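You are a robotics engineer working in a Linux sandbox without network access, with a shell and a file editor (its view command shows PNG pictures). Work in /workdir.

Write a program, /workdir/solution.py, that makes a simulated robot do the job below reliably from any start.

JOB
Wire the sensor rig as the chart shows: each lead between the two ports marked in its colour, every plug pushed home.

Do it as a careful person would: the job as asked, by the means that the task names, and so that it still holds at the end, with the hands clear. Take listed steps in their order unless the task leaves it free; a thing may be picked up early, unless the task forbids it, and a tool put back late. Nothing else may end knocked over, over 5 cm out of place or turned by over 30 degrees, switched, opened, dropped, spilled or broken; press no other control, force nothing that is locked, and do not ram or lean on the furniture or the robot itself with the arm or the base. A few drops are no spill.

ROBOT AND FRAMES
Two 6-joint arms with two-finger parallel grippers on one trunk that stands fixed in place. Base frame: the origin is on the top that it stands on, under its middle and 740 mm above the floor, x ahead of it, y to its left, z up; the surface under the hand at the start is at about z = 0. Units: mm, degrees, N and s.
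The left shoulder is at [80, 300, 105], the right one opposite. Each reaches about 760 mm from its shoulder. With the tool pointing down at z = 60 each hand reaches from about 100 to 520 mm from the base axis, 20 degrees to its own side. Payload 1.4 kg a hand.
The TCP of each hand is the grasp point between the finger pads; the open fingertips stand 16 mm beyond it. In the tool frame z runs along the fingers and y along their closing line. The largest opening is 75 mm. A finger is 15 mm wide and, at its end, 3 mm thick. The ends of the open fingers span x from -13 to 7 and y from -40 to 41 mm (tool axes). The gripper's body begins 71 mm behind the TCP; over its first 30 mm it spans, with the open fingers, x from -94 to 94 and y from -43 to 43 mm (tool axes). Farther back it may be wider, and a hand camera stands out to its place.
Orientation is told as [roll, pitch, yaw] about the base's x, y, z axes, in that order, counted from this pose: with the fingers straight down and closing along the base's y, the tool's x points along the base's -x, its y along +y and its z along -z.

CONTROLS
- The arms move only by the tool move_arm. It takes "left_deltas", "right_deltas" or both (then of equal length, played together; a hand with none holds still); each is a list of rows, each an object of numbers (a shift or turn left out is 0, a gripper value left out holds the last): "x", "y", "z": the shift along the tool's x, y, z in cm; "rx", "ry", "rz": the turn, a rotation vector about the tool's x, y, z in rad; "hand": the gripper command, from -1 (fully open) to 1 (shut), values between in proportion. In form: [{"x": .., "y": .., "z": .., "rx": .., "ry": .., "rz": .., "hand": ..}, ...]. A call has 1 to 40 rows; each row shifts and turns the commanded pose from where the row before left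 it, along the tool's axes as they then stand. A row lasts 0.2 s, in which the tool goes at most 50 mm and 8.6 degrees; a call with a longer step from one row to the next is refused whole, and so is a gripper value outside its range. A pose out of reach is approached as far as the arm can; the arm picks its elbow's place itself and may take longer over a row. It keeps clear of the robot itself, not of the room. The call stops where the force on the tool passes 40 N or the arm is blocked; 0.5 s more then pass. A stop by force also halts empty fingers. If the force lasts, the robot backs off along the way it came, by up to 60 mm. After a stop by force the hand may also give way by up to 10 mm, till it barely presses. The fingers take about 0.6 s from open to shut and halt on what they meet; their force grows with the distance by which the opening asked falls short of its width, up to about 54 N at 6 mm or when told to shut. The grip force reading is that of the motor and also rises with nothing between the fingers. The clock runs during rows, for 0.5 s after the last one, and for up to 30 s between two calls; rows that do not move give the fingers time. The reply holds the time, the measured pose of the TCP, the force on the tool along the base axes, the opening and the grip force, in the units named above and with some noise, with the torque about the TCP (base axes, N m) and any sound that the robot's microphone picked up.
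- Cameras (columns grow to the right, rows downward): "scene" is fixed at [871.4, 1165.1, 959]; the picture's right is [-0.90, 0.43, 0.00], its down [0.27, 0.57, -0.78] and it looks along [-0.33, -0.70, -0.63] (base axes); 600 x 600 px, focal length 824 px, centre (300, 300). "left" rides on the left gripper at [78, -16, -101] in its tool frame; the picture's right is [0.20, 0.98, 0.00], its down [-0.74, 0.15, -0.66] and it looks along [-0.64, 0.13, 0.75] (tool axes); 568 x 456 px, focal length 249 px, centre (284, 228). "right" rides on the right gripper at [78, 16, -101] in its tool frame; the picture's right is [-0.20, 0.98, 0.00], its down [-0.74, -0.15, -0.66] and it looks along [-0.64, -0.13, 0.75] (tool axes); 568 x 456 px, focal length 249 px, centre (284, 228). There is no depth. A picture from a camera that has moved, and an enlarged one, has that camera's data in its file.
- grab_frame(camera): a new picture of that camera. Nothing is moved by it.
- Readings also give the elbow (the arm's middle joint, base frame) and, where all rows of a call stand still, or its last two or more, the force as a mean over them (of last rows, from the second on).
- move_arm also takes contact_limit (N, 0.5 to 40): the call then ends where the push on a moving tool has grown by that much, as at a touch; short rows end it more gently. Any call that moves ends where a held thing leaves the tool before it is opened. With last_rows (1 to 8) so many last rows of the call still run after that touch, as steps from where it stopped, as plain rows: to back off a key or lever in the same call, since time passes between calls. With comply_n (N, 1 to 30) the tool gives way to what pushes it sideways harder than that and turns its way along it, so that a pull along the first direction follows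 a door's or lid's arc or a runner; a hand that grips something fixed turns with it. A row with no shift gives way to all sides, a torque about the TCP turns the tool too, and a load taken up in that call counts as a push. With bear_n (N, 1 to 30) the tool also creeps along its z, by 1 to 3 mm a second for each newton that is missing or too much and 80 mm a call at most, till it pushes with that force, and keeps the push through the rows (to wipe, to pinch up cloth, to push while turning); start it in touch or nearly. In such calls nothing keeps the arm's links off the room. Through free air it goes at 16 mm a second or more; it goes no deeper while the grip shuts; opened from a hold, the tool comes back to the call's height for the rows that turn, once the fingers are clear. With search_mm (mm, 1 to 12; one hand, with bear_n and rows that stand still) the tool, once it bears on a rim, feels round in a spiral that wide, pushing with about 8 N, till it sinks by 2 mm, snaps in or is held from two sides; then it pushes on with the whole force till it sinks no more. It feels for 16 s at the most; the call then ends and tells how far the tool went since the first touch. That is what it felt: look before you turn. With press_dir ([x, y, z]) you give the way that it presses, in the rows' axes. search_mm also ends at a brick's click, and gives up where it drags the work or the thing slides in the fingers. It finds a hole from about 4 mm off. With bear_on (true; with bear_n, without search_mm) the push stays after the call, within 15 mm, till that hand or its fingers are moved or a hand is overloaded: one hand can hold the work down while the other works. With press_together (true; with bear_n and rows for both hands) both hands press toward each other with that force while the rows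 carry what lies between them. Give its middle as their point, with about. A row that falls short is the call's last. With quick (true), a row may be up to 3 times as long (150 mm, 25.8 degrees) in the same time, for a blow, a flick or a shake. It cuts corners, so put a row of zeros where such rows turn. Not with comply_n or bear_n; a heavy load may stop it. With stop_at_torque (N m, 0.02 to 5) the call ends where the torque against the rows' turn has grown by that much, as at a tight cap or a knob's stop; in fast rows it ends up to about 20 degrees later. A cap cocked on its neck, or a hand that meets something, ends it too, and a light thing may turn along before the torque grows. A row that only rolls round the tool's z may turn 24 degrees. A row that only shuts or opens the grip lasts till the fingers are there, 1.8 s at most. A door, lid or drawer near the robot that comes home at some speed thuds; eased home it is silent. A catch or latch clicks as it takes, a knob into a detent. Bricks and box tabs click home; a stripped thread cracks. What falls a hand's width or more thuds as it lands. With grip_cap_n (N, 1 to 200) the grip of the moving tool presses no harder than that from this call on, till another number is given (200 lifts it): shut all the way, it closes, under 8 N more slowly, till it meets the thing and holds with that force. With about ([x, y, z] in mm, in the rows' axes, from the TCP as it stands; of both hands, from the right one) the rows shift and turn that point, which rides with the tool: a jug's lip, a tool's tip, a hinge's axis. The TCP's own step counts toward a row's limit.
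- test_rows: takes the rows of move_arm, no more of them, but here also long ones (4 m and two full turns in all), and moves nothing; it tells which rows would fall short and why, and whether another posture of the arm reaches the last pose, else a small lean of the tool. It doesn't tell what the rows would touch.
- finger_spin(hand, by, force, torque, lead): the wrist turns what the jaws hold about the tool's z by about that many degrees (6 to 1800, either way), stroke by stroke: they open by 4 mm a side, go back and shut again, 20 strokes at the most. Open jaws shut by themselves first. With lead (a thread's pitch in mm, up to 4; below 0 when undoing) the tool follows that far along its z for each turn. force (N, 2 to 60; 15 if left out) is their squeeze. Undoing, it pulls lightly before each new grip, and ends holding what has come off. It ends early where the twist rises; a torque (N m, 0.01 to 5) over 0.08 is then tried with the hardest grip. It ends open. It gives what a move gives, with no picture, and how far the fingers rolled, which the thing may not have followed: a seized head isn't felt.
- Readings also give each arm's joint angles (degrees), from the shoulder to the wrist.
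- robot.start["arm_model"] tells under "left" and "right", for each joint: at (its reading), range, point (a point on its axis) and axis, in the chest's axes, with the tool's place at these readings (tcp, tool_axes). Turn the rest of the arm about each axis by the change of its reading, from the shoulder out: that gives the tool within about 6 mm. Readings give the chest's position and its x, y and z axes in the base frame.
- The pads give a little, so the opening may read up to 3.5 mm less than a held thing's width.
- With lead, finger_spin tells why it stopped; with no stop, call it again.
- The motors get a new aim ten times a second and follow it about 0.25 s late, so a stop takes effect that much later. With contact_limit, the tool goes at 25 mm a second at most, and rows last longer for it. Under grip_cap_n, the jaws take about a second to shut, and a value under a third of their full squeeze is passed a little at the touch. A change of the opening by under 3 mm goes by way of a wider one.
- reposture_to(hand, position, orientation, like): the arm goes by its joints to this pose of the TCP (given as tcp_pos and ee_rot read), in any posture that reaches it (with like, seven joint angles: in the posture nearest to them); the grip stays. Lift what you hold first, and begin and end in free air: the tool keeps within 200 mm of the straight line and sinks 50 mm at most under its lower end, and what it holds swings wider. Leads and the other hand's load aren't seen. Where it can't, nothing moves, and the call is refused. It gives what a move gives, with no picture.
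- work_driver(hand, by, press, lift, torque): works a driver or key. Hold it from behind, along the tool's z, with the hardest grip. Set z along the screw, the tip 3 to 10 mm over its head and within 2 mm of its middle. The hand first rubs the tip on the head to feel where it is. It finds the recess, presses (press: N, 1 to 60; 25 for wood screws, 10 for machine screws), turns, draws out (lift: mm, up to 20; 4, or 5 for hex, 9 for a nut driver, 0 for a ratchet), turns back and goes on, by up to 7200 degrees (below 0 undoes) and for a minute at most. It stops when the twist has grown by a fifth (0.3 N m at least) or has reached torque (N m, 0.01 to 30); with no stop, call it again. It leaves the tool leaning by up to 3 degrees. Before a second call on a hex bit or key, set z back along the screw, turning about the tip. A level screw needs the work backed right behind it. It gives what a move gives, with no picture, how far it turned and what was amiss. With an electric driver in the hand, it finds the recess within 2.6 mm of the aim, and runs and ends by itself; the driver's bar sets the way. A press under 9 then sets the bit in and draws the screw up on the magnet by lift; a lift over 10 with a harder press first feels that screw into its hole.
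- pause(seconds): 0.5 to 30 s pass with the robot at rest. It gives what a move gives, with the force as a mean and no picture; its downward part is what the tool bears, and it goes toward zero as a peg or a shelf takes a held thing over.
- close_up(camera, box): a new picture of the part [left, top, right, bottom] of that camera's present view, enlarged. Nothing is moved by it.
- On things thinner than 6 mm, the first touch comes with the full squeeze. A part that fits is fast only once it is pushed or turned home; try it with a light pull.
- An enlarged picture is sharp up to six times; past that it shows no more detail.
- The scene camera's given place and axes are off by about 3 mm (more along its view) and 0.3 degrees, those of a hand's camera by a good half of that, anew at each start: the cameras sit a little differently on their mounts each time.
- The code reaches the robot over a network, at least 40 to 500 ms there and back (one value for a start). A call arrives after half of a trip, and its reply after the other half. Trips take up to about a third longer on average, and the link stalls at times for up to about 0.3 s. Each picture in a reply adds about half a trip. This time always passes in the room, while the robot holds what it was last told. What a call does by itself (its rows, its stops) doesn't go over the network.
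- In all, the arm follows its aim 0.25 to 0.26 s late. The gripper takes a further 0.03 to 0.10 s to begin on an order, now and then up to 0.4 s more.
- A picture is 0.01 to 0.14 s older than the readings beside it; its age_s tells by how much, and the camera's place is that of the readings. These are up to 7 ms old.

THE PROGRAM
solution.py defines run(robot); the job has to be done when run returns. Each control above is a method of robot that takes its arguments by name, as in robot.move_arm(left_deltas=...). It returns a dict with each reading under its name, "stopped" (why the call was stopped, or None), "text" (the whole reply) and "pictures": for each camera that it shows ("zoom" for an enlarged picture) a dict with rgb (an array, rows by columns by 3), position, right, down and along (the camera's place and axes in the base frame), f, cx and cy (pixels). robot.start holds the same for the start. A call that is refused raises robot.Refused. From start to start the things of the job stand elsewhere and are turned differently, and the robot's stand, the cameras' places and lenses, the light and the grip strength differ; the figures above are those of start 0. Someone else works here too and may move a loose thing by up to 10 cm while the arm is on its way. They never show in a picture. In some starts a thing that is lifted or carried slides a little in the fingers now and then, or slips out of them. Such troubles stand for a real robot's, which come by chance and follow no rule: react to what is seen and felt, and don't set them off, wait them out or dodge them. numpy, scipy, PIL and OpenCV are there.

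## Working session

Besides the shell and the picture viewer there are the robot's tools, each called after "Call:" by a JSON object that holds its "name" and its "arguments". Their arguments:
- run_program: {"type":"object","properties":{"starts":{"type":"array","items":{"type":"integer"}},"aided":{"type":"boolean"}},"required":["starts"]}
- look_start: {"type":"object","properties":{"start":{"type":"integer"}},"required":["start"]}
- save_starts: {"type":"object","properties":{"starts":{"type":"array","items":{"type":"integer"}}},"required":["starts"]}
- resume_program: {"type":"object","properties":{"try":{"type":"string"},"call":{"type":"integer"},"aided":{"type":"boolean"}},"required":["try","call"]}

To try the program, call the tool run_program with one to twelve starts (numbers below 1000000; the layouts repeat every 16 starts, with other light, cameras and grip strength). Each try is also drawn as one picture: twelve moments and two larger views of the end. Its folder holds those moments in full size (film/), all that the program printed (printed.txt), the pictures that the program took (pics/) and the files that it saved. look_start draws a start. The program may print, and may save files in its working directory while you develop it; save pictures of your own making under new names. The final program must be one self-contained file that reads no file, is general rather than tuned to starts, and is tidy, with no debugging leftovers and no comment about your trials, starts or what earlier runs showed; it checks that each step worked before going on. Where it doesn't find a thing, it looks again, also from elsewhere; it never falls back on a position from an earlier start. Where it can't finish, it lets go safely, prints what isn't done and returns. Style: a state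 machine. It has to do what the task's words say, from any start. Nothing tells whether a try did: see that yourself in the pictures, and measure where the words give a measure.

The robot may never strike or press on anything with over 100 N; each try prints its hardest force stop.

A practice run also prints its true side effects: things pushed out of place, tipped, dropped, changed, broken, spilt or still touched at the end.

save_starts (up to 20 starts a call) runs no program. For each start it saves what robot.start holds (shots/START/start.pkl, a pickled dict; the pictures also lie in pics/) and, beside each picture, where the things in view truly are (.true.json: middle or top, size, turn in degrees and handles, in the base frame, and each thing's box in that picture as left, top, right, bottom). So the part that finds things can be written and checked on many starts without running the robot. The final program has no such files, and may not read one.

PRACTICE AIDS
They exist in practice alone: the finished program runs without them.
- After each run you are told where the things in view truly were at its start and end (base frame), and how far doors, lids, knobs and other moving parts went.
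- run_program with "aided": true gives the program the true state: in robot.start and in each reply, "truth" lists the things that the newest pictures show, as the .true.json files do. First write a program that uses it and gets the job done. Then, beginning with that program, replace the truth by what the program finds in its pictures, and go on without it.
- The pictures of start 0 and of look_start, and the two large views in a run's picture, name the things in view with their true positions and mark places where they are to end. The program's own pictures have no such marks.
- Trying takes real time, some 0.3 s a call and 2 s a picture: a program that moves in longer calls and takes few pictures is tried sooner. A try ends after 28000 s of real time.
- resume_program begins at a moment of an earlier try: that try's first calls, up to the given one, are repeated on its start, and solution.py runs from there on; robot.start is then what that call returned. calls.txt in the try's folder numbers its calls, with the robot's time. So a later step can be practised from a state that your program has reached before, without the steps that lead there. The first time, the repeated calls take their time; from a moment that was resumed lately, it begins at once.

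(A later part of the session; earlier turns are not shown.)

View /workdir/v/a.png

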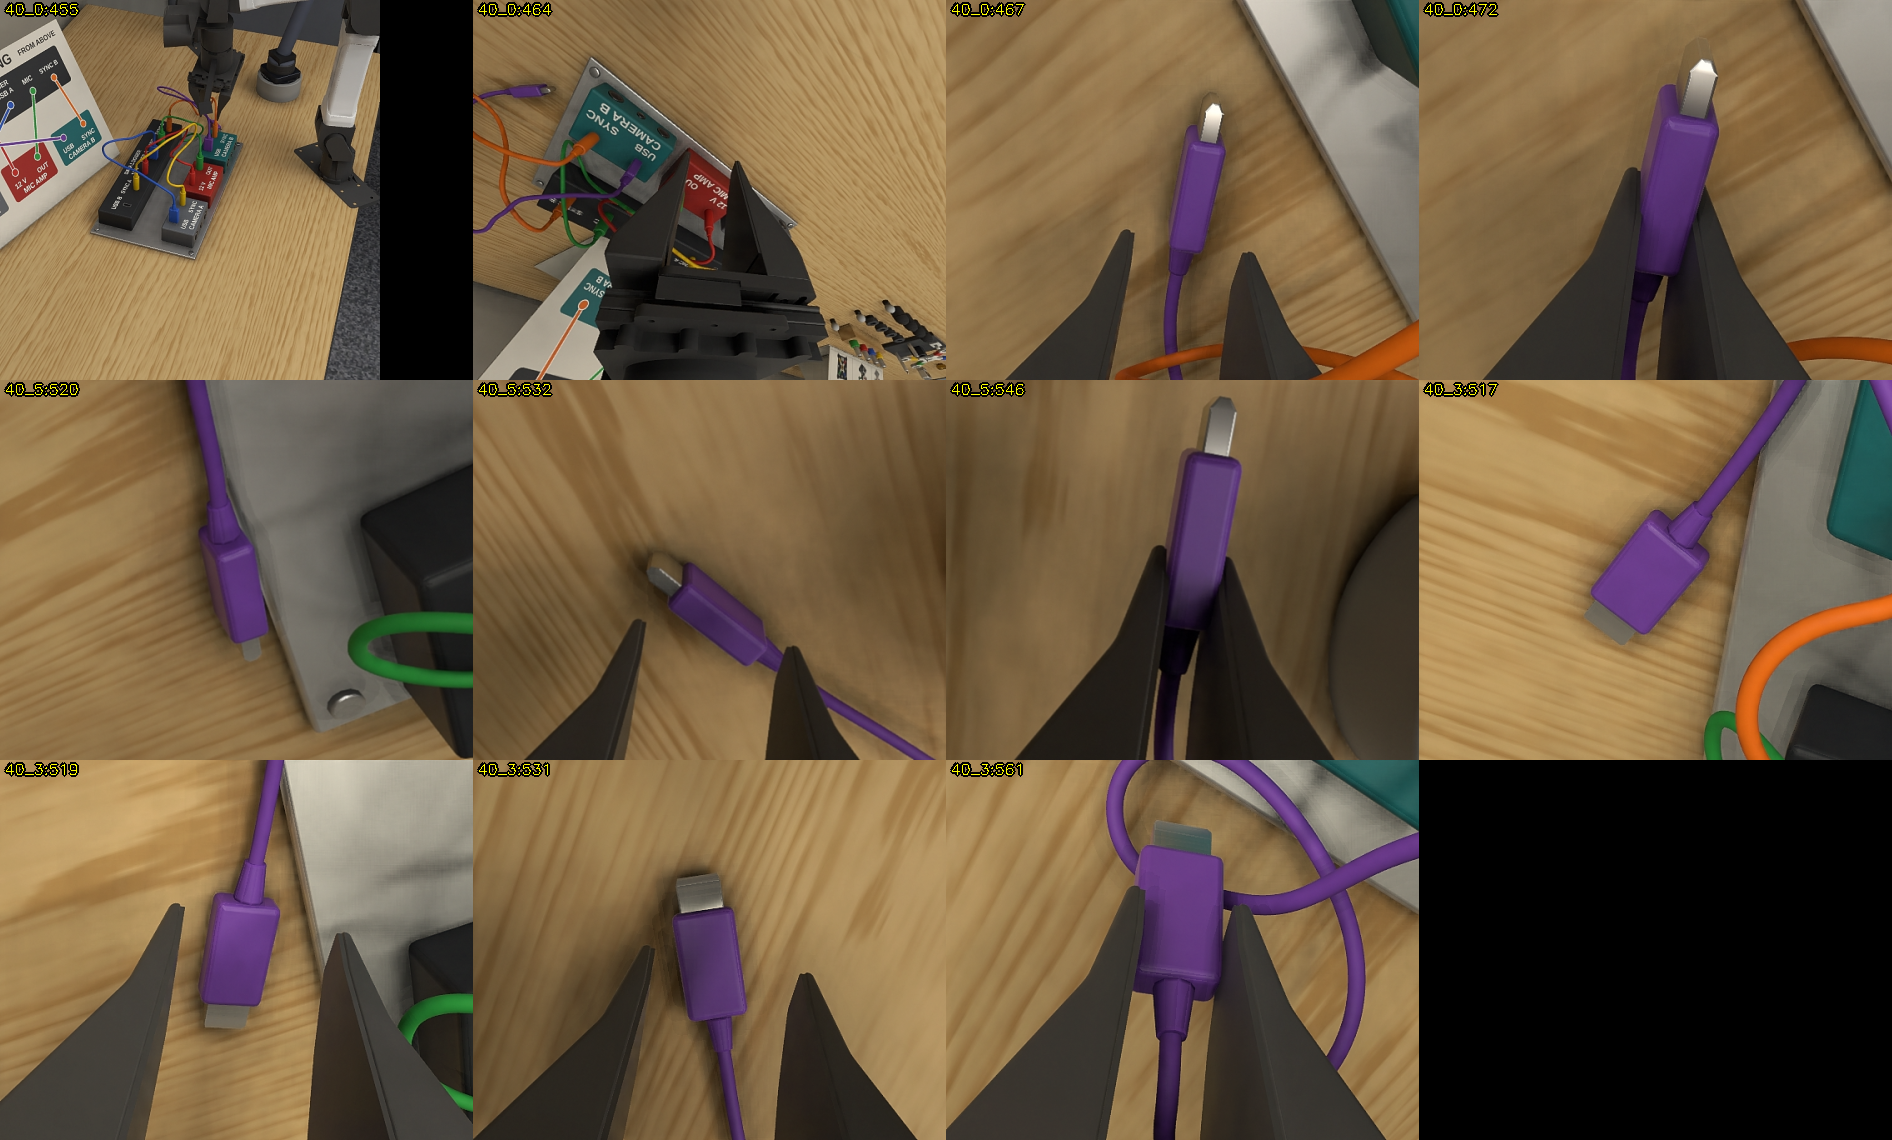

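```bash
cd /workdir && cp -r src src_040 && wc -l src/* dev/dbg.py && cat src/1_base.py src/2_view.py
```

```text
  152 src/1_base.py
  252 src/2_view.py
  313 src/3_plug.py
  302 src/4_arm.py
  219 src/5_plan.py
  534 src/6_job.py
  121 dev/dbg.py
 1893 total
"""Wire the sensor rig as its chart shows.

The left arm does the work; the right one is parked out of its way.  The arm first
finds the rig and calibrates itself on the rig's ports.  It then takes each plug
from the table, turns it upright in a light grip against a side wall of the rig,
lines it up over its port and pushes until it snaps home.

Lengths are in mm, angles in degrees, forces in N.  Unless said otherwise, places
are in the rig's frame: origin on the table under the rig's middle, x along the
rows of ports, y toward the data logger, z up.
"""
from collections import namedtuple
from functools import cached_property
from itertools import product

import cv2
import numpy as np
from scipy.optimize import least_squares
from scipy.spatial.transform import Rotation

# ------------------------------------------------------------------ the parts

# A kind of plug: the body's width and thickness, the length of the metal tip,
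# and the size of the white rim round the port that takes it.
Kind = namedtuple("Kind", "width thickness tip rim")
USB = Kind(17.0, 10.0, 9.0, (6.5, 14.0))
SYNC = Kind(11.0, 11.0, 14.0, (5.4, 5.4))
POWER = Kind(12.0, 12.0, 10.0, (7.4, 7.4))
JACK = Kind(14.0, 14.0, 30.0, (8.3, 8.3))
BODY = 30.0
SLEEVE = 10.0

TOP = 40.0
PORTS = np.array([(x, 45.0, TOP) for x in (-120, -72, -24, 24, 72, 120)]
                 + [(x, -49.0, TOP) for x in (-132, -84, -24, 24, 84, 132)])
PORT_KINDS = [USB, SYNC, POWER, USB, JACK, SYNC, USB, SYNC, POWER, JACK, USB, SYNC]

# The rig's blocks as (lowest corner, highest corner).
LOGGER = np.array([(-149, 25, 0), (149, 89, TOP)])
CAMERA_A = np.array([(-153, -91, 0), (-63, -33, TOP)])
AMPLIFIER = np.array([(-45, -91, 0), (45, -33, TOP)])
CAMERA_B = np.array([(63, -91, 0), (153, -33, TOP)])
PLATE = np.array([(-175, -100, 0), (175, 100, 8.0)])
BLOCKS = (LOGGER, CAMERA_A, AMPLIFIER, CAMERA_B, PLATE)

# The chart is a view of the rig from above, drawn on a sheet that leans back.
CHART_PORTS = PORTS * [1.2, 1.2, 0.0]
CHART_LEAN = 60.0
CHART_HALF = np.array([212.0, 156.0])
CHART_GUESS = np.array([0.0, 260.0, 0.0, 0.0, 0.0])

# Each paint as (hue, tolerance of the hue, least saturation).
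PAINTS = {"red": (5, 11, 0.60), "orange": (23, 6.5, 0.70), "yellow": (47, 7, 0.66),
          "green": (122, 30, 0.38), "blue": (223, 18, 0.42), "purple": (273, 22, 0.36),
          "teal": (182, 18, 0.40)}
LEAD_COLOURS = ("red", "orange", "yellow", "green", "blue", "purple")
BARE = 1
LABELS = {colour: BARE + 1 + i for i, colour in enumerate(LEAD_COLOURS)}
# In a map of a paint, the value of pixels that tell nothing either way.
UNSURE = 0.5
WOOD = np.array([1.0, 0.82, 0.545])

UP = np.array([0.0, 0.0, 1.0])


# ------------------------------------------------------------------- geometry

def unit(v):
    v = np.asarray(v, float)
    return v / np.linalg.norm(v, axis=-1, keepdims=True)


def wrap(angle):
    return (angle + 180.0) % 360.0 - 180.0


def azimuth(v):
    return np.degrees(np.arctan2(v[..., 1], v[..., 0]))


def heading(angle):
    a = np.radians(angle)
    return np.stack([np.cos(a), np.sin(a), np.zeros_like(a)], -1)


def euler(order, *angles):
    angles = np.stack(np.broadcast_arrays(*angles), -1).astype(float)
    turns = Rotation.from_euler(order, angles.reshape(-1, len(order)), degrees=True)
    return turns.as_matrix().reshape(angles.shape[:-1] + (3, 3))


def turn_vector(R):
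    return Rotation.from_matrix(R).as_rotvec()


def frame(R=np.eye(3), p=(0.0, 0.0, 0.0)):
    """The 4 x 4 pose (or a stack of them) with these axes and this origin."""
    R, p = np.asarray(R, float), np.asarray(p, float)
    T = np.zeros(np.broadcast_shapes(R.shape[:-2], p.shape[:-1]) + (4, 4))
    T[..., :3, :3], T[..., :3, 3], T[..., 3, 3] = R, p, 1.0
    return T


def nudge(x):
    """The pose for a shift x[:3] and a rotation vector x[3:]."""
    return frame(Rotation.from_rotvec(x[3:6], degrees=True).as_matrix(), x[:3])


def shifted(T, by):
    return frame(T[..., :3, :3], T[..., :3, 3] + by)


def placed(R, point, target):
    """The pose with axes R that brings its own `point` to `target`."""
    return frame(R, target - R @ np.asarray(point, float))


def apply(T, points):
    return np.asarray(points, float) @ T[:3, :3].T + T[:3, 3]


def invert(T):
    return np.linalg.inv(T)


def between(A, B, shares):
    """Poses on the straight way from A to B."""
    spin = turn_vector(A[:3, :3].T @ B[:3, :3])
    R = A[:3, :3] @ Rotation.from_rotvec(np.outer(shares, spin)).as_matrix()
    return frame(R, A[:3, 3] + np.outer(shares, B[:3, 3] - A[:3, 3]))


def separation(A, B):
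    """The distance and the angle between two poses."""
    cosine = (np.sum(A[:3, :3] * B[:3, :3]) - 1) / 2
    return np.linalg.norm(A[:3, 3] - B[:3, 3]), np.degrees(np.arccos(np.clip(cosine, -1, 1)))


def tool_axes(facing, tilt, roll=0.0):
    """Fingers down, the camera's side toward the azimuth `facing` and lifted by `tilt`."""
    return euler("ZXY", facing, roll, -np.asarray(tilt, float)) @ np.diag([1.0, -1.0, -1.0])


def box_distance(points, box):
    beyond = np.maximum(box[0] - points, points - box[1])
    return np.linalg.norm(np.maximum(beyond, 0), axis=-1) + np.minimum(beyond.max(-1), 0)


def corners(box):
    return np.array(list(product(*box.T)))


# ------------------------------------------------------------------- pictures

class View:
    """A picture and the pose of its camera."""

    def __init__(self, rgb, pose, focal, centre):
        self.rgb, self.pose, self.focal, self.centre = rgb, pose, focal, np.asarray(centre, float)
        self.size = np.array(rgb.shape[1::-1])

    @cached_property
    def shades(self):
        return self.rgb.astype(np.float32)

    @cached_property
    def labels(self):
        """For each pixel BARE, a lead colour's label, or 0 where it is neither."""
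        labels = BARE * wood_mask(self.rgb).astype(np.uint8)
        for colour, label in LABELS.items():
            labels[cv2.morphologyEx(paint_mask(self.rgb, colour), cv2.MORPH_OPEN, np.ones((2, 2))) > 0] = label
        return labels

    def labels_at(self, points, spread):
        """The highest label within about `spread` of each point; 0 outside the picture."""
        seen = self.shows(points)
        if not seen.any():
            return np.zeros(seen.shape, np.uint8)
        size = 1 + 2 * int(spread * np.median(self.scale(points[seen])))
        columns, rows = np.moveaxis(np.round(self.project(points) * seen[..., None]).astype(int), -1, 0)
        return cv2.dilate(self.labels, np.ones((size, size), np.uint8))[rows, columns] * seen

    def moved(self, pose):
        return View(self.rgb, pose, self.focal, self.centre)

    def local(self, points):
        return (np.asarray(points, float) - self.pose[:3, 3]) @ self.pose[:3, :3]

    def project(self, points):
        p = self.local(points)
        return self.centre + self.focal * p[..., :2] / np.maximum(p[..., 2:], 1.0)

    def scale(self, points):
        """Pixels to the millimetre at these points."""
        return self.focal / np.maximum(self.local(points)[..., 2], 1.0)

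    def shows(self, points, margin=0.0):
        u = self.project(points)
        inside = np.all((u >= margin) & (u <= self.size - 1 - margin), -1)
        return inside & (self.local(points)[..., 2] > 1.0)

    def rays(self, pixels):
        u = (np.asarray(pixels, float) - self.centre) / self.focal
        return np.concatenate([u, np.ones_like(u[..., :1])], -1) @ self.pose[:3, :3].T

    def on_level(self, pixels, height):
        rays, origin = self.rays(pixels), self.pose[:3, 3]
        return origin + rays * ((height - origin[2]) / np.minimum(rays[..., 2:], -1e-3))

    def flat(self, plane, half, step, image=None):
        """The picture as it lies on the x-y plane of the pose `plane`, and the grid there."""
        xs, ys = (np.arange(-h, h + step / 2, step) for h in half)
        grid = apply(plane, np.stack([*np.meshgrid(xs, ys), np.zeros((len(ys), len(xs)))], -1))
        image = self.rgb if image is None else image
        blur = 0.4 * step * self.scale(plane[:3, 3])
        if 0.6 < blur < 10:
            image = cv2.GaussianBlur(image, (0, 0), blur)
        return cv2.remap(image, self.project(grid).astype(np.float32), None, cv2.INTER_LINEAR), grid


def camera_pose(picture):
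    axes = np.array([picture["right"], picture["down"], picture["along"]], float).T
    return frame(Rotation.from_matrix(axes).as_matrix(), picture["position"])


def hsv(rgb):
    return cv2.split(cv2.cvtColor(rgb.astype(np.float32) / 255, cv2.COLOR_RGB2HSV))


def wood_mask(rgb):
    hue, saturation, value = hsv(rgb)
    return (abs(hue - 36) < 14) & (abs(saturation - 0.47) < 0.2) & (abs(value - 0.6) < 0.38)


def white_balance(rgb):
    """Gains that take a camera's colour cast off the wooden table."""
    wood = wood_mask(rgb)
    if wood.mean() < 0.03:
        return np.ones(3)
    gains = WOOD / np.median(rgb[wood] / rgb[wood][:, :1], 0)
    return gains / gains.max()


def paint_mask(rgb, colour, leeway=0.0):
    middle, tolerance, least = PAINTS[colour]
    hue, saturation, value = hsv(rgb)
    mask = (abs(wrap(hue - middle)) < tolerance + leeway) & (saturation > least) & (saturation * value > 0.06)
    return mask.astype(np.uint8)


def paint_map(rgb, colour, leeway=0.0):
    """The paint as 1 and the rest as 0, but UNSURE where it is too dark to tell."""
    return np.where(paint_mask(rgb, colour, leeway), 1, UNSURE * (rgb.max(2) < 22)).astype(np.float32)


def peaks(image, least, apart):
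    """Sub-pixel places (column, row) and heights of an image's peaks, highest first."""
    tallest = cv2.dilate(image, np.ones((2 * apart + 1,) * 2, np.uint8))
    rows, cols = np.nonzero(((image >= tallest) & (image > least))[1:-1, 1:-1])
    found = []
    for r, c in sorted(zip(rows + 1, cols + 1), key=lambda at: -image[at]):
        if all(max(abs(c - u[0]), abs(r - u[1])) > apart for u, _ in found):
            shift = [0.5 * (a - b) / min(a + b - 2 * m, -1e-6)
                     for a, m, b in (image[r, c - 1:c + 2], image[r - 1:r + 2, c])]
            found.append((np.array([c, r]) + shift, float(image[r, c])))
    return found


def at_pixels(image, pixels):
    pixels = np.asarray(pixels, np.float32)
    rows = pixels.reshape(len(pixels) if pixels.ndim > 2 else 1, -1, 2)
    values = cv2.remap(np.asarray(image, np.float32), rows, None, cv2.INTER_LINEAR)
    return values.reshape(pixels.shape[:-1] + image.shape[2:])


# ---------------------------------------------------------- the rig, the chart

def rig_guesses(view):
    """Rough poses of the rig, from its red amplifier and its teal camera beside it."""
    image, grid = view.flat(frame(p=(300, 200, TOP / 2)), (600, 600), 4.0)
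    middles = {}
    for colour in ("red", "teal"):
        mask = cv2.morphologyEx(paint_mask(image, colour), cv2.MORPH_CLOSE, np.ones((3, 3)))
        mask = cv2.morphologyEx(mask, cv2.MORPH_OPEN, np.ones((5, 5)))
        _, _, stats, centres = cv2.connectedComponentsWithStats(mask)
        middles[colour] = [at_pixels(grid, c) for c, s in zip(centres[1:], stats[1:])
                           if 2000 < 16 * s[4] < 16000]
    for red, teal in product(middles["red"], middles["teal"]):
        if 75 < np.linalg.norm(teal - red) < 145:
            between_them = (AMPLIFIER.mean(0) + CAMERA_B.mean(0)) / 2
            yield placed(euler("Z", azimuth(teal - red)), between_them, (red + teal) / 2)


def port_patterns(kind, step, blur):
    """What a port looks like from above: a hole, black or glaring, in a thin white rim."""
    half = np.array(kind.rim) / 2
    x, y = np.meshgrid(*(np.arange(-n, n + 1) * step for n in np.round((half + 2.0) / step)))
    outside = np.maximum(abs(x) - half[0], abs(y) - half[1]) if kind is USB else np.hypot(x, y) - half[0]
    width = np.hypot(0.3, blur)
    rim = 0.2 / width * np.exp(-0.5 * (outside / width) ** 2)
    return [(rim + depth * np.tanh(outside / width)).astype(np.float32) for depth in (0.1, -0.08)]


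def port_sightings(view, port, reach):
    """Places near where the port should be that look like it, each with its likeness."""
    step, kind = 0.25, PORT_KINDS[port]
    if not view.shows(PORTS[port], -reach * view.scale(PORTS[port])):
        return []
    patterns = port_patterns(kind, step, 0.7 / view.scale(PORTS[port]))
    half = (np.array(patterns[0].shape[::-1]) - 1) / 2 * step + reach
    image, _ = view.flat(frame(p=PORTS[port]), half, step, view.rgb.min(2))
    likeness = np.max([cv2.matchTemplate(image.astype(np.float32), pattern, cv2.TM_CCOEFF_NORMED)
                       for pattern in patterns], 0)
    return [(PORTS[port] + [*(u * step - reach), 0], score) for u, score in peaks(likeness, 0.5, 8)[:3]]


def find_ports(view, reach):
    """The pixels of those ports that agree on one small shift, turn and scale of the rig."""
    seen = [(port, place, score) for port in range(len(PORTS))
            for place, score in port_sightings(view, port, reach)]
    if len(seen) < 3:
        return {}
    ports, places, scores = (np.array(column) for column in zip(*seen))
    model, found = PORTS[ports, :2] @ [1, 1j], places[:, :2] @ [1, 1j]
    slack, best, best_score = 1.0 + 0.12 * reach, {}, 0.0
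    for a, b in product(range(len(seen)), repeat=2):
        if ports[a] >= ports[b]:
            continue
        factor = (found[b] - found[a]) / (model[b] - model[a])
        misses = abs(found[a] + factor * (model - model[a]) - found)
        agreeing = {ports[i]: i for i in np.argsort(scores) if misses[i] < slack}
        score = sum(scores[i] - 0.3 * misses[i] / slack for i in agreeing.values())
        if abs(factor - 1) < 0.15 and len(agreeing) >= 3 and score > best_score:
            best, best_score = agreeing, score
    return {int(port): view.project(places[i]) for port, i in best.items()}


def refit_camera(view, pixels, freedom=20.0):
    """The view with its camera moved so that the ports fall on their pixels."""
    points, seen = PORTS[list(pixels)], np.array(list(pixels.values()))

    def misses(x):
        off = (view.moved(view.pose @ nudge(x)).project(points) - seen) / view.scale(points)[:, None]
        return np.r_[off.ravel() / 0.3, x[:3] / freedom, x[3:] / (0.1 * freedom)]

    return view.moved(view.pose @ nudge(least_squares(misses, np.zeros(6), loss="soft_l1").x))


def chart_pose(x):
    """The pose of the sheet's middle for its x, y, azimuth and a change of lean and height."""
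    x, y, facing, lean, rise = np.moveaxis(np.asarray(x, float), -1, 0)
    height = CHART_HALF[1] * np.sin(np.radians(CHART_LEAN + lean)) + rise
    return frame(euler("ZX", facing, CHART_LEAN + lean), np.stack([x, y, height], -1))


def chart_marks(view):
    """The pixels of round, coloured marks in white rims that stand behind the rig."""
    image, grid = view.flat(chart_pose(CHART_GUESS), CHART_HALF + (230, 60), 1.0)
    whiteness = image.min(2).astype(np.float32)
    ring = heading(np.arange(0, 360, 15))[:, :2]
    marks = []
    for colour in LEAD_COLOURS:
        mask = cv2.morphologyEx(paint_mask(image, colour), cv2.MORPH_CLOSE, np.ones((2, 2)))
        depth = cv2.GaussianBlur(cv2.distanceTransform(mask, cv2.DIST_L2, 5), (0, 0), 1.0)
        for u, radius in peaks(depth, 2.4, 8)[:80]:
            profile = at_pixels(whiteness, u + np.arange(radius, 2.2 * radius + 2, 0.5)[:, None, None] * ring)
            if radius < 9 and np.percentile(profile.max(0), 20) - at_pixels(whiteness, u) > 25:
                marks.append(view.project(at_pixels(grid, u)))
    return np.array(marks)


def find_chart(view):
    """The pose of the sheet whose drawn ports fall on the marks in the view, or None."""
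    marks = chart_marks(view)
    if len(marks) < 7:
        return None

    def offsets(x):
        sheets = chart_pose(x)
        points = CHART_PORTS @ np.swapaxes(sheets[..., :3, :3], -1, -2) + sheets[..., None, :3, 3]
        every = (view.project(points)[..., None, :] - marks) / view.scale(points)[..., None, None]
        nearest = np.argmin(np.sum(every ** 2, -1), -1)
        return np.take_along_axis(every, nearest[..., None, None], -2)[..., 0, :]

    trials = CHART_GUESS + np.array(list(product(range(-210, 211, 10), range(-60, 81, 10), range(-24, 25, 6), [0], [0])))
    scores = np.minimum(np.linalg.norm(offsets(trials), axis=-1), 20).sum(-1)
    fits = [least_squares(lambda x: np.r_[offsets(x).ravel(), x[3:] / 3], trial, loss="arctan", f_scale=5.0, max_nfev=20)
            for trial in trials[np.argsort(scores)[:6]]]
    best = min(fits, key=lambda fit: fit.cost).x
    return chart_pose(best) if np.sum(np.linalg.norm(offsets(best), axis=-1) < 3.0) >= 8 else None


def read_chart(view, sheet):
    """The two ports that are marked in each colour, or None if the view doesn't show them all."""
    wiring = {}
    for port, place in enumerate(apply(sheet, CHART_PORTS)):
        patch, _ = view.flat(frame(sheet[:3, :3], place), (2, 2), 0.5)
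        hue, saturation, value = (part.item() for part in hsv(patch.mean((0, 1), keepdims=True)))
        miss, colour = min((abs(wrap(hue - PAINTS[c][0])) / PAINTS[c][1], c) for c in LEAD_COLOURS)
        if miss > 1.3 or saturation < 0.6 * PAINTS[colour][2] or value < 0.2:
            return None
        wiring.setdefault(colour, []).append(port)
    paired = all(len(ports) == 2 and PORT_KINDS[ports[0]] is PORT_KINDS[ports[1]] for ports in wiring.values())
    return wiring if paired else None
```

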